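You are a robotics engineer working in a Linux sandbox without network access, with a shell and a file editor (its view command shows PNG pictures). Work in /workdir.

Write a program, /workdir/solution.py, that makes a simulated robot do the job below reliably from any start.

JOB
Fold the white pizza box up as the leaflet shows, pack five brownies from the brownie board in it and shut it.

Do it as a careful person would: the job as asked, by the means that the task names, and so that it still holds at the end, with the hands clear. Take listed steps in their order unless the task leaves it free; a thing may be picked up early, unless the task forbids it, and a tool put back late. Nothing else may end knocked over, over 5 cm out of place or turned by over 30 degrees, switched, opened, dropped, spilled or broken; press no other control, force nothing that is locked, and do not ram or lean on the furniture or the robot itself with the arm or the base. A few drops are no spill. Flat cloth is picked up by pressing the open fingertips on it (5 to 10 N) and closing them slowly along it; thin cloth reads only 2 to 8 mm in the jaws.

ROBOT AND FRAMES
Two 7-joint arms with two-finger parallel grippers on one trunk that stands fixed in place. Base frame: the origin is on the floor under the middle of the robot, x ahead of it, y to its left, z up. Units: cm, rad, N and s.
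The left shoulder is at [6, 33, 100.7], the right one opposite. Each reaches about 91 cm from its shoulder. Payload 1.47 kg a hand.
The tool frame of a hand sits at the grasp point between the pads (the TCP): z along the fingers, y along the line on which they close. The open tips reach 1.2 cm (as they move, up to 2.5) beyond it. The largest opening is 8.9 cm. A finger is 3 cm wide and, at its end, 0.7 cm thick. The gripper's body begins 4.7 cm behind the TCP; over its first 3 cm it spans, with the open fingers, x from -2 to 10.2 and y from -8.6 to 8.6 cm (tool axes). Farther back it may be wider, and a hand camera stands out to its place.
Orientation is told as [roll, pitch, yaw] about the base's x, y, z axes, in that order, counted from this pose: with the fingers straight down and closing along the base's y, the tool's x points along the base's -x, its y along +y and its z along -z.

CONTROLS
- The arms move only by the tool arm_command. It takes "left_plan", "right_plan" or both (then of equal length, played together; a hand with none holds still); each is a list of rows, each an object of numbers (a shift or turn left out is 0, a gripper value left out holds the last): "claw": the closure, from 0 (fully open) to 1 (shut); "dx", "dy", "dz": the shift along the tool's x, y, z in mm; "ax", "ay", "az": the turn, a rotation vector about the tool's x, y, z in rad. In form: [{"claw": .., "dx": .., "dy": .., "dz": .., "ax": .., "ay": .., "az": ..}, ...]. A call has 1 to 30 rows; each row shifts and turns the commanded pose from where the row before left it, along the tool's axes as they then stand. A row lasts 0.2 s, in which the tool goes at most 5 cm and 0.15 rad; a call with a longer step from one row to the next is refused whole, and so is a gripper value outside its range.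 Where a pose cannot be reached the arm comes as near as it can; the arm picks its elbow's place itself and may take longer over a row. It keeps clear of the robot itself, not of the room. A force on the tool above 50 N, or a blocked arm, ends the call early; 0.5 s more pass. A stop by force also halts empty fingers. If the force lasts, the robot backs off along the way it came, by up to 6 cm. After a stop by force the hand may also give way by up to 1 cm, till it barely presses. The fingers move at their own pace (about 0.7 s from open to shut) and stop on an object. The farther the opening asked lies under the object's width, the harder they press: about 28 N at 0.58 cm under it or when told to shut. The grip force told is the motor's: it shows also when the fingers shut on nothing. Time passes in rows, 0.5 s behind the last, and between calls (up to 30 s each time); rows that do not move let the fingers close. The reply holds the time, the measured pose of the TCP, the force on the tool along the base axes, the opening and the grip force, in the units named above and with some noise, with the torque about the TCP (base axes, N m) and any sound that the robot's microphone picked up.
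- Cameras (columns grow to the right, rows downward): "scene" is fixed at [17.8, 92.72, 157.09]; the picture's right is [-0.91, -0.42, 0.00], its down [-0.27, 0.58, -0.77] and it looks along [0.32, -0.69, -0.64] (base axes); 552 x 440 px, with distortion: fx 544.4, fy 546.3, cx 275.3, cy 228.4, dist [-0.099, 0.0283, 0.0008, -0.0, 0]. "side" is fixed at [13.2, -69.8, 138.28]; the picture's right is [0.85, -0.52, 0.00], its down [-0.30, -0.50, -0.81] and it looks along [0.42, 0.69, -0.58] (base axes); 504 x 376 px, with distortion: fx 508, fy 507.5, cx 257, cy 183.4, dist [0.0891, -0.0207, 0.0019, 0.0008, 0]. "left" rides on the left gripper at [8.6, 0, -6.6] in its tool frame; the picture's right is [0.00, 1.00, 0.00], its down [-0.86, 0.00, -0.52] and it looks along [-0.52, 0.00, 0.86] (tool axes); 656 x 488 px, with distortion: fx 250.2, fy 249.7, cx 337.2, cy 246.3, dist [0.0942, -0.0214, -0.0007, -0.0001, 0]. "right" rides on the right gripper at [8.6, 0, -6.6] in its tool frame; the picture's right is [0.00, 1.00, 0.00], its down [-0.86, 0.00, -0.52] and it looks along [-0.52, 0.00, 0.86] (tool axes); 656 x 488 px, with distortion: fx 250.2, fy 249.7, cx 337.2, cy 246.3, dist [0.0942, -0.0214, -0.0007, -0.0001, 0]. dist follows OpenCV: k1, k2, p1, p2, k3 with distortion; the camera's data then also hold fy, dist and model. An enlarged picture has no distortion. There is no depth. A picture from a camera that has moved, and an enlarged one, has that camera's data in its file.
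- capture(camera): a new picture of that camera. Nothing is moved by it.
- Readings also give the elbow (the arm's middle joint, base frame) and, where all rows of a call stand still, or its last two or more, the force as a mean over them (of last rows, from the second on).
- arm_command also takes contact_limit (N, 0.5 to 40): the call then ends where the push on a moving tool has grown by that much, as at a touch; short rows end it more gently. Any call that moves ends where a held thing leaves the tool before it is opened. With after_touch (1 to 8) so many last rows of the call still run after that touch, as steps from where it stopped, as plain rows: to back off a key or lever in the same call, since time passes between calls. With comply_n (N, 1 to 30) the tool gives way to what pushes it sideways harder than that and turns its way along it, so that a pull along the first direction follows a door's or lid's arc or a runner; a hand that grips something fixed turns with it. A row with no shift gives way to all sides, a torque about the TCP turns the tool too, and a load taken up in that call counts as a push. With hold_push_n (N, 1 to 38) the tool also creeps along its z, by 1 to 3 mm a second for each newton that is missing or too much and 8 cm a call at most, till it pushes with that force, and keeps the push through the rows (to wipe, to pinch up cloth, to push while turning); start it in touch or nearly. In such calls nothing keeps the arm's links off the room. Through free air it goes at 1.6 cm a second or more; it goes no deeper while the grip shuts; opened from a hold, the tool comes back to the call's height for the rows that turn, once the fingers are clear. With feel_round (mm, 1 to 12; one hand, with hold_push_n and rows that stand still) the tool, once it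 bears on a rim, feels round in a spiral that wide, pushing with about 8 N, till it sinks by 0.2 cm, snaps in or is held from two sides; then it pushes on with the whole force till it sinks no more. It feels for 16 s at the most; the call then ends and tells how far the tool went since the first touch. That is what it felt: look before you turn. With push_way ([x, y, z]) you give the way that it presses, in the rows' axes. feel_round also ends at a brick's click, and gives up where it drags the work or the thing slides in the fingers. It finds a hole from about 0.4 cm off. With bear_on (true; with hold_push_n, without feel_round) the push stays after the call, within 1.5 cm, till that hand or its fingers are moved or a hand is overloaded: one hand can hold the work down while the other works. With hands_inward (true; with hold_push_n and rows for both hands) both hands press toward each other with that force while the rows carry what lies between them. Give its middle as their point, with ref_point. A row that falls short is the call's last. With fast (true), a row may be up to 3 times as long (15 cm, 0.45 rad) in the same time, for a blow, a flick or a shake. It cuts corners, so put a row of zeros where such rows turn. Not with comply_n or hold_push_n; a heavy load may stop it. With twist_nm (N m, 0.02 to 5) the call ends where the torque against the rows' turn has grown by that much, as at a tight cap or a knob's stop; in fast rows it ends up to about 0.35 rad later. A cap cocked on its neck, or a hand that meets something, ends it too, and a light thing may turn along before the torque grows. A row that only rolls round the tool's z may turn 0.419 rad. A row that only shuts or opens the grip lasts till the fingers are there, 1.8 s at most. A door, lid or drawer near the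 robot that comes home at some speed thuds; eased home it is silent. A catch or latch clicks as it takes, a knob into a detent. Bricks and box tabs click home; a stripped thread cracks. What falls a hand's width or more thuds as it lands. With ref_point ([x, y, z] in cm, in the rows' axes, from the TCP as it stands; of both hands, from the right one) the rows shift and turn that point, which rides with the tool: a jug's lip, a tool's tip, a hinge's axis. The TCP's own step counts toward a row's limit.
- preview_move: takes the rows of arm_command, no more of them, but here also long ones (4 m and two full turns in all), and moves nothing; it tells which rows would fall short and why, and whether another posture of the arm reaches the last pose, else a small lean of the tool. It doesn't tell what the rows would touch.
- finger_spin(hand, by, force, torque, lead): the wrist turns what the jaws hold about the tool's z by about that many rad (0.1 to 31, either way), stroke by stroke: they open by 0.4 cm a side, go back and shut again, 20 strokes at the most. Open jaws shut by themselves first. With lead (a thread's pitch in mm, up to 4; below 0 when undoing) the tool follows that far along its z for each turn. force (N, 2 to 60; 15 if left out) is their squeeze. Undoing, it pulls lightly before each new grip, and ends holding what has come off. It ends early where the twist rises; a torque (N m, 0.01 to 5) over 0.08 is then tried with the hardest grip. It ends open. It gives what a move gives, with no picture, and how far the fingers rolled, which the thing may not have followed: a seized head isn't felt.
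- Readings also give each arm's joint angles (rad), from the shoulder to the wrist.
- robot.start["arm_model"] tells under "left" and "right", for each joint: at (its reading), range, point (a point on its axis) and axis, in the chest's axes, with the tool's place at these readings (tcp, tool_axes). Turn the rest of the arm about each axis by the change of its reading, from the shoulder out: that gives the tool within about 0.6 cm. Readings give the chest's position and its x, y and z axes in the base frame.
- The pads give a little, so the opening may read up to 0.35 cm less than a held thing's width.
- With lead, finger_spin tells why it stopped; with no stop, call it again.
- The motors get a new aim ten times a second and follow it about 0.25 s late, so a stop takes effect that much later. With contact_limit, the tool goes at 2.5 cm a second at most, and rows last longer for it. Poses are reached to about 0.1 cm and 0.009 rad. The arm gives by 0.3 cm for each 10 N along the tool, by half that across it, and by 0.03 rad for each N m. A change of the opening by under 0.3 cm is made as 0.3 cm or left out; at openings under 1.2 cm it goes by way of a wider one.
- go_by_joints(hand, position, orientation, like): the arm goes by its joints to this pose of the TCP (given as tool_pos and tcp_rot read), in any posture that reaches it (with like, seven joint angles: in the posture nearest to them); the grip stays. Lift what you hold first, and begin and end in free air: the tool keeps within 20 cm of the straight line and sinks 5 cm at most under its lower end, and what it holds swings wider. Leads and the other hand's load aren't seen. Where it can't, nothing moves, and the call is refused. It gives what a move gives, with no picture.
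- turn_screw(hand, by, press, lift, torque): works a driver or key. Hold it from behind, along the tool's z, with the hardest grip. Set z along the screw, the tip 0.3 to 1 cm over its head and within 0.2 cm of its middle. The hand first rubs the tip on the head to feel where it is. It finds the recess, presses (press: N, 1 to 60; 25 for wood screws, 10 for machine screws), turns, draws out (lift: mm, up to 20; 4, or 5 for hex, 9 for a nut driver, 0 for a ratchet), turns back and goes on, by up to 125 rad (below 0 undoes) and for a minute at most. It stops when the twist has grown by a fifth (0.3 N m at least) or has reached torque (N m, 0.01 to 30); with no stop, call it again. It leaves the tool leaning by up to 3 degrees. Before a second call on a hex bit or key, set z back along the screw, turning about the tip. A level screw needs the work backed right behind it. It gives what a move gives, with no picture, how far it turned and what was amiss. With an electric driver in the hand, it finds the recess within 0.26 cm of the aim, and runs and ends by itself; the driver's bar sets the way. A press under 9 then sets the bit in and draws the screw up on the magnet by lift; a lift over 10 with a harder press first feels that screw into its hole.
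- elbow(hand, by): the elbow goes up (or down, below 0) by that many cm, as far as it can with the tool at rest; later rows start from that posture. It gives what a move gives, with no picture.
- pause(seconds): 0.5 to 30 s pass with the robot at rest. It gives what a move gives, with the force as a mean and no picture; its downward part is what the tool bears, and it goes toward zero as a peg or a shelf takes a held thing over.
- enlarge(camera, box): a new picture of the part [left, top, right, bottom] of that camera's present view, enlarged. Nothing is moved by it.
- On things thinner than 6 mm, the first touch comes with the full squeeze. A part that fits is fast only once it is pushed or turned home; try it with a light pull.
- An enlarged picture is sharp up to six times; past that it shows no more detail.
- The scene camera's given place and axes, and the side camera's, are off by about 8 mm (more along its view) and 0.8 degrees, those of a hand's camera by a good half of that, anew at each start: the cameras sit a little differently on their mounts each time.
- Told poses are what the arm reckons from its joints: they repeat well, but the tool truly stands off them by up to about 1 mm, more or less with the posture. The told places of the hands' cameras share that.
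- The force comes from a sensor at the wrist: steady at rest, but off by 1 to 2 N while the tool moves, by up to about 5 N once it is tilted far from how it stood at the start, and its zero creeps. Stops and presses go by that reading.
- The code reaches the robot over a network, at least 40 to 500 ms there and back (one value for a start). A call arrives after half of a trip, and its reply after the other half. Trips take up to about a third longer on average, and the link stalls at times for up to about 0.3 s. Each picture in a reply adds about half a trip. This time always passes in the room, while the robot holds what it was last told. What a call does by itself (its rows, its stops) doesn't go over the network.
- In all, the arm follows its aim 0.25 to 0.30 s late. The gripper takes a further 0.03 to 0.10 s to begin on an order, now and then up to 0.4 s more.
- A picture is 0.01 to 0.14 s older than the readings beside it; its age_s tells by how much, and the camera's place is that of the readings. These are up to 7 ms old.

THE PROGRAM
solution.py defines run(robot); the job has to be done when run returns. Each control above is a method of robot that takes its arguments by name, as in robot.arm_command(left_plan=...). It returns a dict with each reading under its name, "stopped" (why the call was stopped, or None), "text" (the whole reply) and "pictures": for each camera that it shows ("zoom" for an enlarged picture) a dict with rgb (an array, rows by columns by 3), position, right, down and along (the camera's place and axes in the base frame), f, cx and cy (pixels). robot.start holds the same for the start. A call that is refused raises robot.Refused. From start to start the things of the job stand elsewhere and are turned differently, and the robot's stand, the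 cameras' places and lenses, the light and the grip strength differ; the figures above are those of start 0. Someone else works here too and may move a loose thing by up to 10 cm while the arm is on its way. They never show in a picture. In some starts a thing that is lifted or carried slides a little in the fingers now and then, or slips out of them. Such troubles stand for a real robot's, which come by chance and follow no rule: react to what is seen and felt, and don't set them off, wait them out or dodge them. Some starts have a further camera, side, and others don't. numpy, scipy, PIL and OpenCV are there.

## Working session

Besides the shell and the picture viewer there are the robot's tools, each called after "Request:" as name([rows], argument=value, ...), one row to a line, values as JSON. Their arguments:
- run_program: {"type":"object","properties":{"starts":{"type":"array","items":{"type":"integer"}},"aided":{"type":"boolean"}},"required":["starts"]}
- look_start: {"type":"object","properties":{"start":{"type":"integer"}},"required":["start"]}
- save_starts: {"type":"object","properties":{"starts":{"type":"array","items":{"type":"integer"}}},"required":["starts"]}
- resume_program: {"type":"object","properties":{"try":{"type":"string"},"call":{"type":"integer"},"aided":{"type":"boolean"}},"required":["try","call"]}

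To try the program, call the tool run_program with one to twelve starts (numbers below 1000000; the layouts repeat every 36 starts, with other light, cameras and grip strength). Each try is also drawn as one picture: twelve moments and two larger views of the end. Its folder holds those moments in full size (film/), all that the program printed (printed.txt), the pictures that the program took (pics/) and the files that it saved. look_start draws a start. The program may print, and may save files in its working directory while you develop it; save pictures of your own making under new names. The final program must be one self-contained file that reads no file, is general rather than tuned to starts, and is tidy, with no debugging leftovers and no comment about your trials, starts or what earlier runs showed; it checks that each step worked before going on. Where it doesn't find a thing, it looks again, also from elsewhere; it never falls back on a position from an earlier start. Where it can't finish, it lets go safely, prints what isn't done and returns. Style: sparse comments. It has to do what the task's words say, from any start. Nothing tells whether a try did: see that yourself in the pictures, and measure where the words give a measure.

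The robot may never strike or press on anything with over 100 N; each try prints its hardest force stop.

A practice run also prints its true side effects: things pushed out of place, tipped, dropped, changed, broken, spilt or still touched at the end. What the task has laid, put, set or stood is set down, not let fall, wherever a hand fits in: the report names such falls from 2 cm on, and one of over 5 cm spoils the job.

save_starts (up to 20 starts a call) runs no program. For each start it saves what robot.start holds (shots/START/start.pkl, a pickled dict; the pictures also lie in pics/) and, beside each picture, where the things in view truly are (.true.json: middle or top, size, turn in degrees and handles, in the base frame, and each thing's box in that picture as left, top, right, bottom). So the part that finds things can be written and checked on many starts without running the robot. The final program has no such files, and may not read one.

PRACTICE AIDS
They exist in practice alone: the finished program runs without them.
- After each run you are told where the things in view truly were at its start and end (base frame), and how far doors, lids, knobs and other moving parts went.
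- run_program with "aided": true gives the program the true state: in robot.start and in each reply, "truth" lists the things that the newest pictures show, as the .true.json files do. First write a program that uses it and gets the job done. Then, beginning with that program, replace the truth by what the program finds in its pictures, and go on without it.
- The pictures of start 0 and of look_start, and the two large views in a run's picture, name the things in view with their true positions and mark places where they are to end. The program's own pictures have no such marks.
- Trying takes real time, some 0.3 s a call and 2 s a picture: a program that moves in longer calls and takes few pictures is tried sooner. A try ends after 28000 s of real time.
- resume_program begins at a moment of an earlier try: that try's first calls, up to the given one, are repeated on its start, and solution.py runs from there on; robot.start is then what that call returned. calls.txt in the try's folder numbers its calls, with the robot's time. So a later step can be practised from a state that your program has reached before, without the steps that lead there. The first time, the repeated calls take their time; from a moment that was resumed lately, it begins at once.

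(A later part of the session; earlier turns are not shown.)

```bash
cd /workdir && sed -n 1,420p src/job.py
```

```text
def arc(out, angle):
    """The ways along and off a panel that is folded up from lying toward out."""
    return out * cos(angle) + UP * sin(angle), UP * cos(angle) - out * sin(angle)


def on_lid(wall, lid, along, off=0.0):
    """A point of the lid in the box's frame, for given folds of the back wall and the lid."""
    way, normal = arc(EY, wall + lid)
    return vec(0, WALL_Y, CARD / 2) + WALL_HIGH * arc(EY, wall)[0] + along * way + off * normal


def distance(frame, points):
    """Half the side of the largest square round a frame's origin that holds none of some points."""
    return np.abs(frame.local(points)[:, :2]).max(1).min()


def half_across(brownie, frame):
    return BROWNIE[0] / 2 * (abs(cos(brownie.yaw - frame.yaw)) + abs(sin(brownie.yaw - frame.yaw)))


def between(start, end, count, reach=1.0):
    return [Frame(start.origin + (end.origin - start.origin) * t, start.yaw + (end.yaw - start.yaw) * t)
            for t in np.linspace(0, reach, count + 1)[1:]]


class Folder:
    """Folds a panel up with the narrow side of one hand's shut fingers."""
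    FRICTION_TOP = 55
    THRUST = 20

    def __init__(self, arms, frame, hand, name, along, yaw):
        self.arms, self.frame, self.hand, self.name, self.yaw = arms, frame, hand, name, yaw
        panel, self.out = PANELS[name], PANELS[name].out
        self.hinge = panel.crease + along * np.abs(np.cross(self.out, UP))
        self.length = ((panel.corners - self.hinge) @ self.out).max()
        self.outside = self.on_panel(0, 0.9)

    def on_panel(self, angle, past_edge=0.0):
        way, normal = arc(self.out, angle)
        return self.hinge + (self.length + past_edge) * way - CARD / 2 * normal

    def finger(self, place, push=(0, 0, 0), lean=0):
        axes = tool(self.yaw, self.out, lean)
        return self.frame.aim(place, axes, 0, push, narrow_side(axes, -self.out))

    def finger_place(self):
        return self.frame.local(self.arms.where(self.hand, self.finger(self.outside).point))

    def felt(self):
        return self.arms.force(self.hand) @ self.frame.axes

    def move(self, aims, **options):
        self.arms.move(**{self.hand: aims}, **options)

    def approach(self):
        self.move([self.finger(self.outside + z * UP) for z in (7.5, 0.7)], trim=True)

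    def press_edge(self):
        """Push on the flat panel's cut edge. Returns the finger's height and the push that gives the wanted thrust."""
        self.move(self.finger(self.outside - 0.35 * UP), step=0.5, rest=1)
        floor = self.finger_place()[2] - 0.05 if self.felt()[2] > 2 else -0.35
        out, edge, push = self.out, self.on_panel(0), self.THRUST
        # Slid along the table, the fingertip may jam.
        skim = [self.finger(edge + gap * out + (floor + 0.15) * UP) for gap in (0.8, 0.3)]
        self.move(skim + [self.finger(edge + (floor - 0.1) * UP, -3 * out)], step=0.8)
        for _ in range(5):
            self.move(self.finger(edge + floor * UP, -push * out), step=0.8)
            felt = self.felt()
            edge = edge + (self.finger_place() - edge) @ out * out
            if (self.on_panel(0) - edge) @ out > 1.5:
                raise Trouble(f'the edge of the {self.name} was not felt')
            missing = self.THRUST - felt @ out + 0.4 * max(felt[2], 0)
            if abs(missing) < 3 and felt[2] < 5:
                break
            push = np.clip(push + 0.6 * missing, self.THRUST - 4, self.THRUST + 4)
            floor += 0.04 * max(felt[2] - 2, 0)
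        self.hinge = self.hinge + edge - self.on_panel(0)
        return floor, push

    def lift_by_friction(self, top):
        """Only friction can start an edge off the table; once bent, it stays high enough to push."""
        floor, push = self.press_edge()
        for angle in (5, 12, 20, 31):
            way, normal = arc(self.out, angle)
            lift = min(angle / 2, 5.5) * normal
            self.move(self.finger(self.on_panel(angle) + floor * UP, lift - push * way), step=0.25)
            thrust = self.felt() @ way
            if thrust < 5:
                raise Trouble(f'the {self.name} slipped off the finger')
            push = np.clip(push + self.THRUST - thrust, self.THRUST - 6, self.THRUST + 12)
        if top > self.FRICTION_TOP:
            under = (self.on_panel(30) + 1.6 * self.out, self.on_panel(0, 1) + 0.25 * UP)
            self.move([self.finger(place) for place in under], step=0.6)
        else:
            self.move(self.finger(self.on_panel(top) + (floor - 0.2) * UP, -7 * self.out), step=0.6, rest=4)
            self.move([self.finger(self.outside + z * UP) for z in (3, 9)])

    def pushing(self, angle, overhanging):
        out, normal, place = self.out, arc(self.out, angle)[1], self.on_panel(angle)
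        if angle >= 90:
            return self.finger(self.on_panel(angle, -1.1), 3.5 * normal)
        if overhanging and angle < 48:
            lean = np.interp(angle, (14, 48), (25, 0))
            return self.finger(place - 1.6 * arc(out, 90 - lean)[0], 4 * normal - 2 * out, lean)
        place[2] = max(place[2] - 1.1, 0.25)
        return self.finger(place, -np.interp(angle, (12, 24, 48, 90), (7, 7, 5, 3.5)) * out)

    def push_over(self, top, dwell, overhanging):
        """Push a panel that is off the table, or juts past its edge, over to top degrees and hold it there."""
        if overhanging:
            self.move([self.finger(self.outside - 1.5 * UP, lean=25), self.pushing(0, True)])
        angles = [a for a in (14, 24, 36, 48, 60, 75, 90, 106, 122, 138, 152) if a < top - 5] + [top]
        self.move([self.pushing(a, overhanging) for a in angles])
        self.arms.wait(dwell)
        back = [self.on_panel(a, -1.1) for a in (135, 110, 85, 65) if a < top]
        self.move([self.finger(place) for place in back + [self.on_panel(0, 0.8) + z * UP for z in (3.5, 8)]])


class Job:
    FLAT_ROOM = np.vstack([block(np.arange(-14, 21), np.arange(-15, 16), [0]),
                           block(np.arange(-9, 10), np.arange(-24, -15), [0]),
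                           block(np.arange(-12, 13, 2), np.arange(16, 37, 2), [0])])
    LID_ROOM = np.vstack([block(np.arange(-14, 20), np.arange(-12, 32), [0]),
                          block(np.arange(-8, 9), np.arange(32, 43), [0])])

    def __init__(self, robot):
        self.robot, self.arms = robot, Arms(robot)
        self.mounts = {hand: np.zeros(6) for hand in HANDS}
        self.whites = {hand: np.ones(3) for hand in HANDS}
        self.box, self.table, self.views = None, None, []

    def at(self, *args, **options):
        return self.box.frame.aim(*args, **options)

    def bend(self, *names):
        return sum(self.box.angles[name] for name in names)

    # Looking

    def view(self, hand, reading=None):
        reading = reading or self.robot.capture(camera=hand)
        hands = {h: (*self.arms.pose(h), self.arms.width(h)) for h in HANDS}
        view = View(reading['pictures'][hand], hand, hands, self.mounts[hand])
        view.balance(self.whites[hand])
        return view

    def look(self, yaws, creases=()):
        """Stand the hands off and find the box again; creases: (name, lowest, highest) of uncertain folds."""
        for aside in (0, 4, -4):
            aims = {hand: self.at(vec(aside, y, 17) + 3 * axes[:, 0], axes, 0)
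                    for hand, y, axes in zip(HANDS, (17, -15), map(tool, yaws))}
            self.arms.move(**{hand: self.arms.nearer(hand, aim) for hand, aim in aims.items()})
            for hand in HANDS:
                self.arms.straighten(hand)
            self.views = [self.view(hand) for hand in HANDS]
            if self.box.follow(self.views, creases):
                return
        raise GiveUp('the box was lost from sight')

    def survey(self):
        """Find the blank, the table's edge and height, and how the hand cameras sit."""
        views = [self.view(hand, self.robot.start) for hand in HANDS]
        inward = -26 - self.arms.where('right')[1]
        if inward > 4:
            self.arms.move(right=self.arms.here('right', inward * EY)._replace(axes=tool(30)),
                           left=self.arms.here('left', 8 * EY)._replace(axes=tool(30)))
        for aside in (0, 8, -6, 0):
            above = Frame((48, 8 + aside, USUAL_TABLE))
            for yaw, height in ((90, 23), (180, 19)):
                self.arms.move(left=above.aim((0, 16, height), tool(yaw), 0),
                               right=above.aim((0, -16, height), tool(yaw), 0))
                views += [self.view(hand) for hand in HANDS]
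            self.box = Box(Frame((56, 3, USUAL_TABLE)))
            self.box.search(views[-4:], 22, 60)
            if self.calibrate(views, True):
                height = self.feel_height()
                before = Frame((*self.box.frame.origin[:2], height), self.box.frame.yaw)
                self.look((180, 180))
                if apart(self.box.frame, before) < 2:
                    self.box.frame = before
                    self.calibrate(views, False)
                    self.table = TableTop(views, self.box)
                    return
            views = []
        raise GiveUp('the flat box was not found')

    def calibrate(self, views, height):
        for mount in self.mounts.values():
            mount[:] = 0
        self.box.fit(views, height=height, mounts=list(self.mounts.values()))
        for hand in HANDS:
            whites = [white for view in views if view.name == hand and (white := self.box.white(view)) is not None]
            if whites:
                self.whites[hand] = np.median(whites, 0)
        for view in views:
            view.balance(self.whites[view.name])
        return all(seen > 0.5 * total - 8 for seen, total in (self.box.agreement([view]) for view in views))

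    def feel_height(self):
        axes = tool(180)
        hand, y = ('right', -4) if self.arms.stretch('right', self.at((0, -4, 9), axes)) < 0.96 else ('left', 4)
        self.arms.move(trim=True, **{hand: [self.at((0, y, 9), axes, 0), self.at((0, y, 2), axes)]})
        if not self.arms.move(step=0.3, touch=3, **{hand: self.at((0, y, -1.5), axes)}):
            raise GiveUp('the table was not felt')
        self.arms.move(rest=2, **{hand: self.arms.here(hand)._replace(push=-7 * UP)})
        height = self.arms.where(hand)[2] + 0.01 * self.arms.force(hand)[2] - CARD
        self.rise(hand)
        return height

    # Small moves

    def rise(self, *hands, height=10):
        self.arms.ease_off()
        ups = {hand: max(height - self.box.frame.local(self.arms.where(hand))[2], 0.5) for hand in hands}
        self.arms.move(**{hand: [self.arms.nearer(hand, self.arms.here(hand, z * UP), 0.99) for z in (0.5, up)]
                          for hand, up in ups.items()})

    def let_go(self):
        """Open what pinches and draw both hands straight up."""
        self.arms.ease_off()
        widths = {hand: self.arms.width(hand) for hand in HANDS}
        self.arms.move(rest=2, **{hand: self.arms.here(hand, width=width + 1.5 if 0.15 < width < 7 else width)
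                                  for hand, width in widths.items()})
        self.rise(*HANDS, height=14)

    def achieve(self, what, done, act, yaws, creases=(), tries=4):
        """Act and look till it is done."""
        for _ in range(tries):
            if done():
                return
            try:
                act()
            except Trouble as trouble:
                print(f'{what}: {trouble}')
                self.let_go()
            self.look(yaws, creases)
        if not done():
            raise GiveUp(f'could not {what}')

    def hold_down(self, hand, spot, axes, push):
        """Press shut fingertips on the card."""
        place = vec(*spot, CARD + 0.6 * (abs(axes[2, 0]) * PAD + abs(axes[2, 1]) * 0.55))
        self.arms.move(trim=True, **{hand: [self.at(place + 9 * UP, axes, 0), self.at(place + UP, axes)]})
        self.arms.bear_on(hand, self.at(place, axes, push=push))

    def pinch_front(self):
        """The right hand takes the finished front wall."""
        place, axes = FRONT_GRIP, tool(180)
        self.arms.move(right=[self.at(place + 7 * UP, axes, 3.5), self.at(place, axes)], trim=True)
        self.arms.move(right=self.at(place, axes, 0), rest=3)
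        if not 0.5 < self.arms.width('right') < 1.6:
            raise Trouble('the front wall is not in the fingers')

    def unpinch(self, hand):
        self.arms.move(rest=2, **{hand: self.arms.here(hand, width=3.5)})
        self.rise(hand)

    def side_grip(self, side, angle, width=None, up=0):
        axes = turn(side * EY, 90 - angle) @ tool(90, EY, 35)
        return self.at(vec(side * SIDE_X, 5.5, CARD / 2 + up) + 2.8 * arc(side * EX, angle)[0], axes, width)

    def pinch_side(self, side, angle):
        rest = self.box.angles[f'{SIDE_NAME[side]} side']
        self.arms.move(left=[self.side_grip(side, rest, 4, up=8), self.side_grip(side, rest)], trim=True)
        self.arms.move(left=self.side_grip(side, angle, 0), rest=3)
        if not 0.12 < self.arms.width('left') < 0.8:
            raise Trouble('the side is not in the fingers')

    # Placing the blank

    def crowding(self, places, needed, liked_y, farthest):
        """How badly places suit the box. The table's edge must not lie right under an edge to be lifted."""
        inset = self.table.inset(places)
        overlap = np.maximum(1.5 - self.table.room(places[:, None] + Frame((0, 0, 0), self.table.yaw).world(needed)), 0)
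        astray = np.maximum(7.5 - inset, 0) + np.maximum(np.minimum(inset - 10.5, 17 - inset), 0)
        reach = np.linalg.norm((places - self.arms.shoulder['right'])[:, :2], axis=1)
        strain = np.maximum(places[:, 0] - 55.8, 0) + np.maximum(reach - farthest, 0)
        return (0.1 * overlap.sum(1) + 4 * astray + 2 * strain + 0.2 * np.maximum(10 - inset, 0)
                + 0.03 * (places[:, 0] - 50) ** 2 + 0.01 * (places[:, 1] - liked_y) ** 2)

    def settle(self, needed, liked_y, farthest, shift):
        places = block(np.arange(36, 62, 0.5), np.arange(-6, 20), [self.box.frame.origin[2]])
        costs = self.crowding(places, needed, liked_y, farthest)
        goal = Frame(places[costs.argmin()], self.table.yaw)

        def placed():
            frame = self.box.frame
            cost = self.crowding(frame.origin[None], needed, liked_y, farthest)[0]
            return abs(frame.yaw - goal.yaw) < 4 and apart(frame, goal) < 4 and cost < costs.min() + 2

        self.achieve('move the box to a free place', placed, lambda: shift(goal), (180, 180))

    def hold_board(self):
        """Press the open right fingertips on the board, in gaps between the brownies and away from the blank."""
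        brownies = self.loose(len(SLOTS))
        if len(brownies) < len(SLOTS):
            raise Trouble('the brownies are not all in sight')
        middle, tip = np.mean([b.origin for b in brownies], 0), (0, 0, tip_reach(FULL_OPEN))
        outline = cv2.convexHull(np.float32([b.origin[:2] for b in brownies]))
        lean = self.least_lean(Frame(middle + 3 * EX))
        pads = block((-PAD, 0, PAD), (-4.8, 4.8), [0])
        shafts = np.vstack([pads, pads - 2 * sin(lean) * EX])

        def room(frame, things):
            return min((distance(b, frame.world(shafts)) - 2 for b in things), default=9)

        def merit(frame):
            inside = min(cv2.pointPolygonTest(outline, tuple(p[:2]), True) for p in frame.world(pads))
            return min(inside + 2, room(frame, brownies), 1.2) + 0.1 * apart(frame, self.box.frame)

        places = middle + block(*[np.arange(-4, 4.1, 0.5)] * 2, [0])
        frames = sorted((Frame(place, yaw) for place in places for yaw in range(-90, 90, 10)), key=merit, reverse=True)
        frame = next((f for f in frames if self.arms.stretch('right', self.over(f, lean, 6)) < 0.975), frames[0])
        axes = tool(180, -EX, lean)
        self.arms.move(right=[frame.aim(z * UP, axes, FULL_OPEN, point=tip) for z in (9, 3.2)], trim=True)
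        if room(frame, brownies + find_brownies([self.view('right')], frame.origin, 10)) < 0.3:
            raise Trouble('there is no room for the fingers on the board')
        touched = self.arms.move(right=frame.aim(-UP, axes, point=tip), step=0.3, touch=3)
        if not touched or frame.local(self.arms.where('right', tip))[2] > 1 + PAD * sin(lean):
            raise Trouble('the board was not felt')
        self.arms.bear_on('right', self.arms.here('right')._replace(push=-5 * UP))

    def slide_blank(self, goal):
        """Drag the blank with a fingertip of each hand; if the board lies on it, one hand keeps that in place."""
        axes, start = tool(180), self.box.frame
        ahead = start.world(block(np.arange(-12, 12, 0.5), (-22.2, -21.7), [0]))
        if covered(self.views, ahead[self.table.inset(ahead) > 1.5]) > 0.08:
            self.hold_board()
            options, press = {'left': block((0, -3, -6), [8], [CARD])}, 32
        else:
            options, press = {'left': block((-2, -5, -8), np.arange(31, 15, -2), [CARD]),
                              'right': block((-2, -5, -8), np.arange(-9, -1), [CARD])}, 15
        spots = {h: min(row, key=lambda s: max(self.arms.stretch(h, self.at(s + 8 * UP, axes)), 0.96))
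                 for h, row in options.items()}
        self.arms.move(trim=True, **{h: [self.at(s + z * UP, axes, 0) for z in (8, 0.8)] for h, s in spots.items()})
        self.arms.move(step=0.5, **{h: self.at(s, axes, push=-press * UP) for h, s in spots.items()})
        count = int(max(np.linalg.norm(goal.world(s) - start.world(s)) for s in spots.values()) / 2) + 1
        path = between(start, goal, count, 1.17)
        self.arms.move(step=0.8, **{h: [f.aim(s, axes, push=-press * UP) for f in path] for h, s in spots.items()})
        self.box.frame = goal
        self.rise(*HANDS)

    def slide_box(self, goal):
        self.pinch_front()
        self.arms.move(right=[f.aim(FRONT_GRIP + 0.05 * UP, tool(180)) for f in between(self.box.frame, goal, 5)])
        self.box.frame = goal
        self.unpinch('right')

    # Folding

    def fold_up(self, hand, name, along, yaw, top, dwell, spot, holding):
        """Fold a panel up to top degrees while the other hand holds a spot down."""
        folder, out = Folder(self.arms, self.box.frame, hand, name, along, yaw), PANELS[name].out
        overhanging = self.table.inset(self.box.frame.world(folder.on_panel(0))) < -1.6
        flat = self.box.angles[name] < 8 and not overhanging
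        self.hold_down(HANDS[hand == 'left'], spot, holding, 9 * out - 33 * UP if flat else 2 * out - 22 * UP)
        folder.approach()
        if flat:
            folder.lift_by_friction(top)
        if not flat or top > folder.FRICTION_TOP:
            folder.push_over(top, dwell, overhanging)
        self.box.angles[name] = 0.6 * (top - 8)

    def fold_side(self, side):
        name = f'{SIDE_NAME[side]} side'

        def act():
            holding = tool(180, -EY, 35)
            self.arms.move(left=self.at((side * 13, 8, 13), tool(0)), right=self.at((-5 * side, -7, 11), holding))
            self.fold_up('left', name, 1.5 if side > 0 else 0, 0, 145, 4, (-5 * side, -1), holding)
            self.box.angles[name] = 79
            self.rise('right')

        self.achieve(f'fold the {name} up', lambda: self.box.angles[name] > 71, act, (20, 180), [(name, 0, 93)])

    def fold_ear(self, hand, side, end, yaw, upright, top):
        """Sweep shut fingers round an ear's crease."""
        axes, (way, inward) = tool(yaw), arc(side * EX, upright)
        hinge = vec(side * SIDE_X, end * EAR_Y, CARD / 2) + 3.6 * way

        def behind(angle, gap=0, up=0):
            along, off = end * EY * cos(angle) + inward * sin(angle), inward * cos(angle) - end * EY * sin(angle)
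            gap += CARD / 2 + PAD * abs(off @ axes[:, 0]) + 1.1 * abs(off @ axes[:, 1])
            return self.at((*(hinge + 3.6 * along - gap * off)[:2], 3 + up), axes, 0)

        self.arms.move(trim=True, **{hand: [behind(0, 1, 7), behind(0, 1)]})
        self.arms.move(step=2, **{hand: [behind(a) for a in np.linspace(0, top, 11)]})
        self.arms.wait(4)
        self.arms.move(**{hand: [behind(top - 25), behind(top - 50), behind(80), behind(80, up=7)]})

    def fold_front_ear(self, side):
        name = f'{SIDE_NAME[side]} front ear'

        def act():
            self.pinch_side(side, 85)
            self.fold_ear('right', side, -1, 90, 85, 152 if self.box.angles[name] < 45 else 160)
            self.box.angles[name] = 88
            self.unpinch('left')

        self.achieve(f'fold the {name} in', lambda: self.box.angles[name] > 76, act, (20, 90), [(name, 0, 114)])

    def bend_inner_wall(self):
        """Raise the front's free edge a little, so that open fingers can get at it."""
        def act():
            self.arms.move(left=self.at((0, -6, 12), tool(0, EY, 30)), right=self.at((0, -23, 12), tool(90)))
            self.fold_up('right', 'inner wall', 0, 90, 47, 0.5, (0, -12.6), tool(0, EY, 30))
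            self.box.angles.update({'wall top': 1, 'inner wall': 12})
            self.rise('left')

        self.achieve('raise the edge of the front', lambda: self.bend('wall top', 'inner wall') > 6, act,
                     (20, 90), [('inner wall', 0, 45)])

    def straddle(self, y, z, outside, lead=0):
        """Open right hand: one fingertip at y, z to push the front, the other outside the near side to right it."""
        tilt = np.degrees(np.arcsin(np.clip((z - 3.4) / FULL_OPEN, 0, 1)))
        axes = turn(UP, -np.degrees(np.arcsin(lead / FULL_OPEN / cos(tilt)))) @ tool(90, -EX, tilt)
        pin, reach = axes @ (0, -4.6, 1.2), max((axes @ (x, FULL_OPEN / 2, 1.2))[0] for x in (-1.4, 1.4))
        return self.at((-outside - reach, y - pin[1], z - pin[2]), axes, FULL_OPEN, point=(0, 0, 0))
```

```bash
cd /workdir && sed -n 420,880p src/job.py
```

```text
        return self.at((-outside - reach, y - pin[1], z - pin[2]), axes, FULL_OPEN, point=(0, 0, 0))

    def roll_front(self):
        """Front wall up and inner wall over, with both sides held upright so that it passes between them."""
        self.pinch_side(1, 80)
        self.arms.move(right=[self.straddle(-23, 9, 11.3)._replace(axes=self.box.frame.axes @ tool(90)),
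                              self.straddle(-22.8, 1.2, 11.3)], trim=True)
        self.arms.move(right=self.straddle(-22.8, 0.3, 11.3), step=0.5)
        rising = ((-21.55, 0.3, 0), (-21.15, 0.9, 0), (-20.5, 2.6, 0), (-19.3, 4.6, 0.5), (-17.5, 6.5, 1.5),
                  (-15.35, 7.9, 2.2), (-13.05, 8.5, 2.8), (-10.65, 8.6, 3))
        self.arms.move(right=[self.straddle(y, z, 11.3, lead) for y, z, lead in rising], step=1.5)
        self.arms.move(right=self.straddle(-10.7, 7.6, 9.3, 3), left=self.side_grip(1, 89), step=1)
        # Pushed close above the wall's top, the lower of the two creases there gives first.
        for y, z, lead, push in ((-9.95, 7.3, 3, (0, 8, -3)), (-9.3, 6.75, 3, (0, 8, -5)), (-8.8, 6.0, 2.5, (0, 5, -7)),
                                 (-6.2, 5.9, 1, (0, 2, -3)), (-5.7, 4.8, 0, (0, 0, -7)), (-5.9, 4.1, 0, (0, 0, -7))):
            aim = self.straddle(y, z, 9.3, lead)
            self.arms.move(right=aim._replace(push=self.box.frame.axes @ push), step=0.8)
            if np.linalg.norm(self.arms.force('right')) > 25:
                raise Trouble('the inner wall is caught')

        def swung(angle, x=-3.5):
            axes = tool(90 + angle)
            nearest = min((axes @ (side, -y, 1.2))[1] for side in (-PAD, PAD) for y in (4.45, 5.1))
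            return self.at((x - (axes @ (0, -4.7, 1.2))[0], -7.3 - nearest, 5.0), axes, point=(0, 0, 0))

        def closing(width, x, y, z, asked=None, push=0):
            return self.at((x, y, z), tool(180), width if asked is None else asked, -push * EY,
                           (0, -width / 2, tip_reach(width)))

        self.arms.move(right=[swung(a) for a in range(0, 91, 15)] + [swung(90, -0.8)], step=2)
        for args in ((5, -0.6, -7.2, 3.4), (3.2, 0.3, -7.1, 2.3), (3, 1, -7, 0.6)):
            self.arms.move(right=closing(*args), rest=2)
        for push in (0, 4, 8, 12, 12, 16, 16):
            width = max(self.arms.width('right') - 0.8, 0.95)
            self.arms.move(right=closing(width, 1.2, -9.8 + width, 0.65, 0, push), rest=5)
            if self.arms.width('right') < 1.15:
                break
        else:
            raise Trouble('the inner wall does not come up to the front wall')
        self.arms.move(right=closing(0.95, 1.2, -8.85, 0.65, 0))
        self.unpinch('left')

    def press_tabs(self):
        """The left hand presses on the wall's top, beside the right one that pinches it, till the tabs click."""
        axes, x = tool(270, vec(-0.5, 1, 0), 35), -6.8
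        self.arms.move(left=[self.at((-4, 6, 13), tool(200), 0), self.at((x, -3, 10), axes)])
        self.arms.move(left=self.at((x, -9.4, 7.2), axes), step=1, trim=True)
        for force in (8, 16, 23, 29, 34, 38, 41, 44):
            self.arms.move(left=self.at((x, -9.4, 5.65), axes, push=-force * UP), step=0.6, rest=1)
            if self.arms.clicked:
                break
        self.arms.move(left=[self.at((x, -9.2, 6.5), axes), self.at((x, -3, 11), axes)])
        self.unpinch('right')

    def lock_front(self):
        def act():
            if self.box.angles['front wall'] > 75:
                self.pinch_front()
            else:
                self.roll_front()
            self.box.angles.update({name: 90 for name in CREASES if re.search('side|front', name)})
            self.box.angles.update({'wall top': 80, 'inner wall': 100})
            self.press_tabs()

        self.arms.clicked = False
        self.achieve('lock the front wall', lambda: self.arms.clicked and self.box.angles['front wall'] > 84, act,
                     (180, 180), [('front wall', 0, 96)], tries=3)

    def fold_back_ears(self):
        names = {side: f'{word} back ear' for side, word in SIDE_NAME.items()}

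        def act():
            self.pinch_front()
            for side, name in names.items():
                if self.box.angles[name] < 84:
                    self.fold_ear('left', side, 1, 270, 90, 158 if self.box.angles[name] < 45 else 166)
                    self.box.angles[name] = 92
            self.unpinch('right')

        self.achieve('fold the back ears in', lambda: all(self.box.angles[name] >= 84 for name in names.values()), act,
                     (180, 180), [(name, 0, 120) for name in names.values()])

    def fold_on_lid(self, name, along, yaw, top, dwell):
        axes, out = tool(180, -EY, 32), PANELS[name].out
        self.arms.move(left=self.at((13 * out[0], 30, 14), tool(yaw)), right=self.at((-3 * out[0], 14, 12), axes))
        self.fold_up('left', name, along, yaw, top, dwell, (-3 * out[0], 22), axes)
        self.rise('right')
        self.arms.move(left=self.at((8 * out[0], 30, 15), tool(yaw)), right=self.at((0, 0, 15), tool(180)))

    def fold_flap(self):
        """The flap is creased only lightly: its spring against the front wall keeps the lid shut."""
        self.achieve('fold the flap up', lambda: self.box.angles['flap'] > 36,
                     lambda: self.fold_on_lid('flap', 0, 270, 92, 0.5), (180, 180), [('flap', 0, 75)])

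    def fold_wing(self, side):
        name = f'{SIDE_NAME[side]} wing'
        self.achieve(f'fold the {name} up', lambda: self.box.angles[name] > 87,
                     lambda: self.fold_on_lid(name, 25.5, 0, 162, 5), (20, 180), [(name, 0, 111)])

    def raise_back(self):
        flap = self.box.angles['flap'] + 5

        def by_flap(angle, width=None, off=0):
            place = on_lid(angle, 0, FLAP_Y - LID_Y) + (2.2 + off) * arc(EY, angle + flap)[0]
            return self.at(place, turn(EX, angle + flap - 90) @ tool(180), width)

        def act():
            self.pinch_front()
            rest = self.box.angles['back wall']
            self.arms.move(left=[self.at((0, 34, 16), tool(180)), by_flap(rest, 3, 7), by_flap(rest)])
            self.arms.move(left=by_flap(rest, 0), rest=3)
            self.arms.move(left=[by_flap(a) for a in np.linspace(rest, 65, 8)[1:]], step=3.5)
            self.arms.wait(2)
            self.arms.move(left=[by_flap(a) for a in (52, 39, 26)], step=3.5)
            self.arms.move(left=by_flap(26, 3.5), rest=3)
            self.arms.move(left=by_flap(24, off=6))
            self.box.angles.update({'back wall': 18, 'lid': -1})
            self.unpinch('right')

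        self.achieve('raise the back wall', lambda: self.box.angles['back wall'] > 9, act, (180, 180),
                     [('back wall', 0, 45)])

    # Packing

    def look_down(self, x, y):
        """The right camera's view of a place; the wrist stays well out and tilts to it."""
        lean, below = np.clip(1.5 * (x - 60), -16, 24), Frame((56, y, self.box.frame.origin[2]))
        self.arms.move(right=below.aim((27 * sin(lean), 0, 20), tool(180, -EX, lean), 0))
        self.arms.straighten('right')
        return self.view('right')

    def in_box(self, brownie, margin=0):
        return np.abs(self.box.frame.local(brownie.origin)[:2]).max() < SIDE_X - 1.5 + margin

    def on_table(self, brownie):
        return self.table.inset(brownie.origin) > 1.5 and not self.in_box(brownie, 2)

    def packed(self, expected):
        """The brownies that lie in the box."""
        views = []
        for spot in ((3, -2, 0), (-3, 4, 0), (8, -7, 0)):
            views.append(self.look_down(*self.box.frame.world(spot)[:2]))
            if len(views) == 1 and not self.box.follow(views):
                self.look((180, 180))
                continue
            found = [b for b in find_brownies(views, self.box.frame.origin + CARD * UP, 11) if self.in_box(b)]
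            if len(found) >= expected:
                break
        return found

    def loose(self, wanted, empty=()):
        """The brownies that lie outside the box; empty: places where a close look showed none."""
        origin, views = self.box.frame.origin, []
        edge = origin[0] - self.table.inset(origin)
        for ahead, y in ((30, -28), (14, -28), (20, -12), (40, -22), (20, -37), (8, -20), (20, 2)):
            views.append(self.look_down(edge + ahead, y))
            found = [b for b in find_brownies(views, vec(edge + 25, -22, origin[2] + BOARD), 38)
                     if self.on_table(b) and all(apart(b, place) > 2 for place in empty)]
            if len(found) >= wanted:
                break
        return found

    def free_slot(self, packed):
        """A place in the box with room for a brownie and the fingers."""
        for slot in [*SLOTS, *block((6.2, -6.2, 4, -4, 2, -2, 0), (5, -4, 0.5), [0])[:, :2]]:
            place = Frame(self.box.frame.world((*slot, CARD)), self.box.frame.yaw)
            if all((np.abs(place.local(b.origin)[:2]) - half_across(b, place) > (2.2, 3.4)).any() for b in packed):
                return place
        raise GiveUp('there is no room for another brownie')

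    @staticmethod
    def over(frame, lean, height, width=None):
        """Fingers square to a frame and leant about their closing line, their lowest corners at a height."""
        return frame.aim((0.3 * sin(lean), 0, height + PAD * sin(lean)), tool(180, -EX, lean), width)

    def least_lean(self, frame):
        leans = (lean for lean in range(0, 50, 4) if self.arms.stretch('right', self.over(frame, lean, 6)) < 0.965)
        return next(leans, 50)

    def finger_room(self, frame, lean, others):
        """How far fingers that are open round a brownie stay from the other ones and from the box."""
        def fingers(*ys):
            return frame.world(block((-PAD - 1.5 * sin(lean), 0, PAD), ys, [0]))

        knuckle = 5.9 - self.box.frame.local(frame.origin)[2]
        return min(distance(self.box.frame, fingers(-knuckle, knuckle)) - 10, 9,
                   *[distance(b, fingers(-4.2, -3, 3, 4.2)) - 2 for b in others])

    def grasp(self, brownie, others):
        """The frame and the lean with which to take a brownie: crosswise if only that leaves the fingers room."""
        frames = [Frame(brownie.origin, (brownie.yaw + 45) % 90 - 45 + quarter) for quarter in (0, 90, -90)]
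        grasps = [(frame, self.least_lean(frame)) for frame in frames]
        roomy = [(frame, lean) for frame, lean in grasps if lean < 45 and self.finger_room(frame, lean, others) > 0.2]
        # From over the box, the camera would not see past its wall.
        return min(roomy, key=lambda grasp: self.in_box(Frame(grasp[0].world(8.6 * EX)), 2), default=grasps[0])

    def look_closely(self, brownie):
        """The loose brownies that the right camera shows from close above one, the nearest first."""
        near = find_brownies([self.view('right')], vec(*brownie.origin[:2], self.box.frame.origin[2]), 14, (BOARD, 0))
        return sorted(filter(self.on_table, near), key=lambda b: apart(b, brownie))

    def nudge(self, frame, lean, goal):
        """Slide a brownie with a light touch on its top."""
        self.arms.move(right=[self.over(frame, lean, 9, 0), self.over(frame, lean, 4.7)], trim=True)
        self.arms.move(right=self.over(frame, lean, 1.4), step=0.15, touch=2.5)
        press = self.arms.here('right')._replace(push=-3.5 * UP)
        if frame.local(press.place)[2] > 3 + PAD * sin(lean):
            self.rise('right')
            self.topple(lambda brownie: apart(brownie, frame) < 2.8)
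            return
        self.arms.move(right=[press, press._replace(place=press.place + goal.origin - frame.origin)], step=0.4)
        self.rise('right')

    def topple(self, suspect):
        """Look for a brownie that has landed on its edge by the front wall and tip it over. True if there was one."""
        box = self.box.frame
        views = [self.look_down(*box.world((0, y, 0))[:2]) for y in (-1, -17)]
        brownie = next(filter(suspect, find_brownies(views, box.world((0, -9, CARD / 2)), 12, size=ON_EDGE)), None)
        if brownie is None:
            return False

        def astride(height, width):
            place = (np.clip(box.local(brownie.origin)[0], -5.5, 5.5), FRONT_GRIP[1], height)
            return self.at(place, tool(180), width, point=(0, 0, tip_reach(width)))

        # The fingers go down on both faces of the wall, and open.
        self.arms.move(right=[astride(height, 1.4) for height in (10, 6)], trim=True)
        self.arms.move(right=astride(3.3, 1.4), step=0.3, touch=3)
        height = box.local(self.arms.where('right'))[2]
        self.arms.move(right=[astride(height, width) for width in np.linspace(2, FULL_OPEN, 12)], rest=2)
        self.rise('right', height=12)
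        return True

    def make_room(self, frame, lean, others):
        """Slide a brownie to where the fingers get round it; returns that place."""
        for shift in sorted(block(np.arange(-4.5, 1.1, 0.5), np.arange(-3, 3.1, 0.5), [0]), key=np.linalg.norm):
            goal = Frame(frame.world(shift), frame.yaw)
            clear = all(apart(goal, b) > min(apart(frame, b), 5.5) for b in others)
            if clear and self.finger_room(goal, lean, others) > 0.6:
                self.nudge(frame, lean, goal)
                return goal
        raise Trouble('the brownie is hemmed in')

    def tidy(self, packed):
        """Slide a brownie that lies askew in the box, in the way of the lid or of the next ones, to its place."""
        box = self.box.frame
        slots = [Frame(box.world((*slot, CARD)), box.yaw) for slot in SLOTS]
        gaps = np.reshape([apart(brownie, slot) for brownie in packed for slot in slots], (-1, len(slots)))
        for i, k in zip(*linear_sum_assignment(gaps)):
            if gaps[i, k] > 0.6 and gaps[i, k] + half_across(packed[i], box) > 3.3:
                self.nudge(Frame(packed[i].origin, box.yaw), 0, slots[k])
                return True
        return False

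    def holds_brownie(self):
        """The squeeze is hardly above the reading's noise, so a low reading is taken again."""
        readings = [self.arms.grip('right')]
        while readings[0] < 1 and len(readings) < 4:
            self.arms.wait(0.5)
            readings.append(self.arms.grip('right'))
        return np.mean(readings) > 0.55

    def close_round(self, frame, lean):
        """Lower the fingers and grip gently; returns the grasp's frame, or None if they land on more than the board."""
        if self.arms.move(right=[self.over(frame, lean, z) for z in (2.3, 0.35)], step=0.4, touch=4):
            height = self.arms.where('right', (0, 0, tip_reach(6)))[2] - PAD * sin(lean)
            if height > self.box.frame.origin[2] + BOARD + 0.15:
                return None
            frame = Frame((*frame.origin[:2], height - 0.15), frame.yaw)
        self.arms.move(right=self.over(frame, lean, 0.35, 3.55), rest=4)
        return frame

    def take(self, brownie, others):
        """Come down with two close looks and grip. Returns the frame and the lean of the grasp."""
        for _ in range(5):
            frame, lean = self.grasp(brownie, others)
            self.arms.move(right=self.over(frame, lean, 11, 6))
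            for height, slack in ((6, 2), (2.7, 0.7)):
                self.arms.move(right=self.over(frame, lean, height), trim=True)
                near = self.look_closely(brownie)
                if not near:
                    return None
                brownie, others = near[0], near[1:] + [b for b in others if all(apart(b, seen) > 3 for seen in near)]
                if apart(brownie, frame) > slack:
                    break
                frame = Frame(brownie.origin, frame.yaw + (brownie.yaw - frame.yaw + 45) % 90 - 45)
                if self.finger_room(frame, lean, others) < 0:
                    if self.finger_room(*self.grasp(brownie, others), others) < 0.2:
                        brownie = self.make_room(frame, lean, others)
                    break
            else:
                if grasp := self.close_round(frame, lean):
                    return grasp, lean
                others += [Frame(frame.world(side * 5 * EY), frame.yaw) for side in (-1, 1)]
            self.rise('right')
        raise Trouble('the fingers do not get round the brownie')

    def carry(self, source, lean, target):
        clear = WALL_HIGH + 1.4
        x = self.box.frame.local(target.origin)[0]
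        outside, inside = (Frame(self.box.frame.world((x, y, CARD)), target.yaw) for y in (-12.5, -4))
        for frame, height in ((source, 1.5), (source, clear + target.origin[2] - source.origin[2]), (outside, clear),
                              (inside, clear), (target, 2.8)):
            self.arms.move(right=self.over(frame, lean, height), step=3)
            if not self.holds_brownie():
                raise Trouble('the brownie is not in the fingers')
        self.arms.move(right=self.over(target, lean, 0.4), step=0.5, touch=4)
        if target.local(self.arms.where('right'))[2] > 1.5 + PAD * sin(lean):
            back = ((target, clear), (source, clear), (source, 0.4))
            self.arms.move(right=[self.over(frame, lean, height) for frame, height in back], step=3)
            raise Trouble('something is in the way of the brownie')
        self.arms.move(right=self.arms.here('right', width=4.9), rest=2)
        self.arms.move(right=self.over(target, lean, 9))

    def pack(self):
        """The farthest brownie goes first and to the far side, where the hand has room to lean."""
        carried, toppled, empty = 0, 0, []
        for _ in range(14):
            packed = self.packed(carried)
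            if self.tidy(packed):
                packed = self.packed(carried)
            missing = max(len(SLOTS) - len(packed), 0)
            loose = self.loose(missing, empty) if missing else []
            if max(len(packed), carried) + len(loose) < len(SLOTS) and toppled < 3:
                if self.topple(lambda brownie: all(apart(brownie, lying) > 2.8 for lying in packed + loose)):
                    toppled += 1
                    continue
            if not loose:
                if max(len(packed), carried) >= len(SLOTS):
                    return
                if not empty:
                    break
                empty.clear()
                continue
            (*others, brownie), slot = sorted(loose, key=lambda b: b.origin[0]), self.free_slot(packed)
            try:
                if grasp := self.take(brownie, others):
                    self.carry(*grasp, slot)
                    carried += 1
                else:
                    empty.append(brownie)
                    self.rise('right')
            except Trouble as trouble:
                print(f'pack a brownie: {trouble}')
                self.let_go()
        raise GiveUp('could not pack five brownies')

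    # Shutting

    def at_front(self, y, z, lean, press=0):
        """The open right fingers, their narrow sides toward the front wall."""
        axes = tool(90, -EY, lean)
        return self.at((0, y, z), axes, 6, -press * UP, narrow_side(axes, EY, 6))

    def at_back(self, place, lean=19, push=(0, 0, 0)):
        """The shut left fingers, their narrow side toward the lid."""
        axes = tool(270, EY, lean)
        return self.at(place, axes, 0, push, narrow_side(axes, -EY))

    def at_lid(self, lid, along, press=0, wall=90):
        return self.at_back(on_lid(wall, lid, along, -CARD / 2), push=-press * UP)

    def bring_lid_over(self):
        """With the right hand as a backstop, the left one bends the lid over and holds it close to its crease."""
        def under_edge(angle, lean):
            return self.at_back(on_lid(angle, 0, FLAP_Y - LID_Y, -CARD / 2) - 3 * vec(0, sin(lean), cos(lean)), lean)

        move, wall, lid = self.arms.move, self.box.angles['back wall'], self.box.angles['lid']
        backstop = [self.at_front(*args) for args in ((-13, 12, 10), (-11.5, 8, 30), (-10.6, 3, 30), (-9.85, 3, 30))]
        if wall + lid < 70:
            _, y, z = on_lid(wall, lid, FLAP_Y - LID_Y)
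            low = max(z - 3.5, 0.5)
            way = ((38, 18, 10), (39, low + 7, 35), (37, low + 2, 35), (y + 0.5, low, 35))
            move(right=backstop, left=[self.at_back((0, y, z), lean) for y, z, lean in way])
            rising = ((12, 35), (25, 35), (35, 30), (45, 25), (55, 20), (65, 19), (70, 19))
            move(left=[under_edge(angle, lean) for angle, lean in rising if angle > wall + lid], step=3)
            move(left=[self.at_lid(*args) for args in ((0, 15, 0, 75), (0, 14, 0, 89), (15, 14), (25, 14))], step=3)
            move(left=[self.at_lid(angle, 14) for angle in (35, 45, 55, 65, 71)], step=2)
            move(left=[self.at_lid(71, *args) for args in ((10,), (6,), (4,), (2.6, 4), (2, 15))], step=1.5)
            first = 2.3
        else:
            # The wings of a lid that is bent already clear the ears only if the wall comes upright first.
            behind = on_lid(wall, lid, 1.2, -2.5)
            move(right=backstop, left=[self.at_back((0, 19, 19)), self.at_back(behind)])
            upright = [self.at_lid(lid, 1.2, wall=angle) for angle in np.linspace(wall, 90, 6)]
            move(left=upright + [self.at_lid(max(lid, 55), 1.4, 3), self.at_lid(max(lid, 63), 1.8, 8)], step=0.6)
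            first = 1.6
        # The last strokes go forward, or the box would stand tipped back with its front raised.
        for ahead in (0, 0.2, 0.4, 0.6):
            place = on_lid(90, 71, first, -CARD / 2) - ahead * EY
            move(left=self.at_back(place, push=(0, -2, -15)), step=0.4, rest=1)
            if self.arms.force('left') @ self.box.frame.axes[:, 1] > 2.5:
                break
        self.box.angles.update({'back wall': 50, 'lid': 42})
        if self.arms.force('left')[2] < 6:
            raise Trouble('the lid is not under the fingers')

    def tuck_flap(self):
        """The right hand pushes the flap in over the front wall and guides it while the left one closes the lid."""
        move = self.arms.move
        move(right=[self.at_front(-12.8, 4, 25), self.at_front(-12.6, 7.4, 10)], step=2)
        inward = ((-11, 7.5), (-10.2, 7), (-9.3, 6.7), (-8.4, 6.5))
        move(right=[self.at_front(y, z, 10) for y, z in inward], step=0.5)
        if self.arms.force('right') @ self.box.frame.axes[:, 1] < -9:
            raise Trouble('the flap does not go in')
        move(right=self.at_front(-8.4, 5.65, 10, 8), step=0.5, rest=2)
        move(left=[self.at_lid(71, 3.3, 3), self.at_lid(71, 12)], step=2)
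        for angle in (74, 77, 80, 83):
            move(left=self.at_lid(angle, 12))
            if np.linalg.norm(self.arms.force('left')) > 32:
                raise Trouble('the lid is caught')
        move(right=[self.at_front(*args) for args in ((-8.6, 6.2, 10), (-12, 9, 15), (-15, 13, 10))])

    def shut_lid(self):
        self.bring_lid_over()
        self.tuck_flap()
        self.arms.move(left=[self.at_lid(88, 12), self.at_lid(90, 12, 8)], step=0.5)
        self.arms.wait(4)
        self.box.angles.update({'back wall': 90, 'lid': 90, 'flap': 88, 'near wing': 90, 'far wing': 90})
        self.rise('left', height=12)

    def shut(self):
        self.achieve('shut the lid', lambda: self.bend('back wall', 'lid') > 175, self.shut_lid, (180, 180),
                     [('lid', 0, 93, 'back wall'), ('back wall', 0, 93), ('lid', 0, 96)], tries=3)

    def steps(self):
        return [('find the flat box', self.survey),
                ('lay it out', lambda: self.settle(self.FLAT_ROOM, 10, 68, self.slide_blank)),
                ('near side up', lambda: self.fold_side(-1)),
                ('far side up', lambda: self.fold_side(1)),
                ('near front ear in', lambda: self.fold_front_ear(-1)),
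                ('far front ear in', lambda: self.fold_front_ear(1)),
                ('edge of the front up', self.bend_inner_wall),
                ('front wall up and locked', self.lock_front),
                ('make room for the lid', lambda: self.settle(self.LID_ROOM, 1, 62, self.slide_box)),
                ('back ears in', self.fold_back_ears),
                ('flap up', self.fold_flap),
                ('near wing up', lambda: self.fold_wing(-1)),
                ('far wing up', lambda: self.fold_wing(1)),
                ('back wall up', self.raise_back),
                ('pack five brownies', self.pack),
                ('shut the lid', self.shut)]


def run(robot):
    job = Job(robot)
    steps = job.steps()
    for index, (_, step) in enumerate(steps):
        try:
            step()
        except (GiveUp, Trouble, robot.Refused) as reason:
            print(f'Stopped: {reason}. Not done:', ', '.join(name for name, _ in steps[index:]))
            try:
                job.let_go()
            except (Trouble, robot.Refused):
                print('The hands could not be drawn clear.')
            return
    print('The box is folded, holds five brownies and is shut.')
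```

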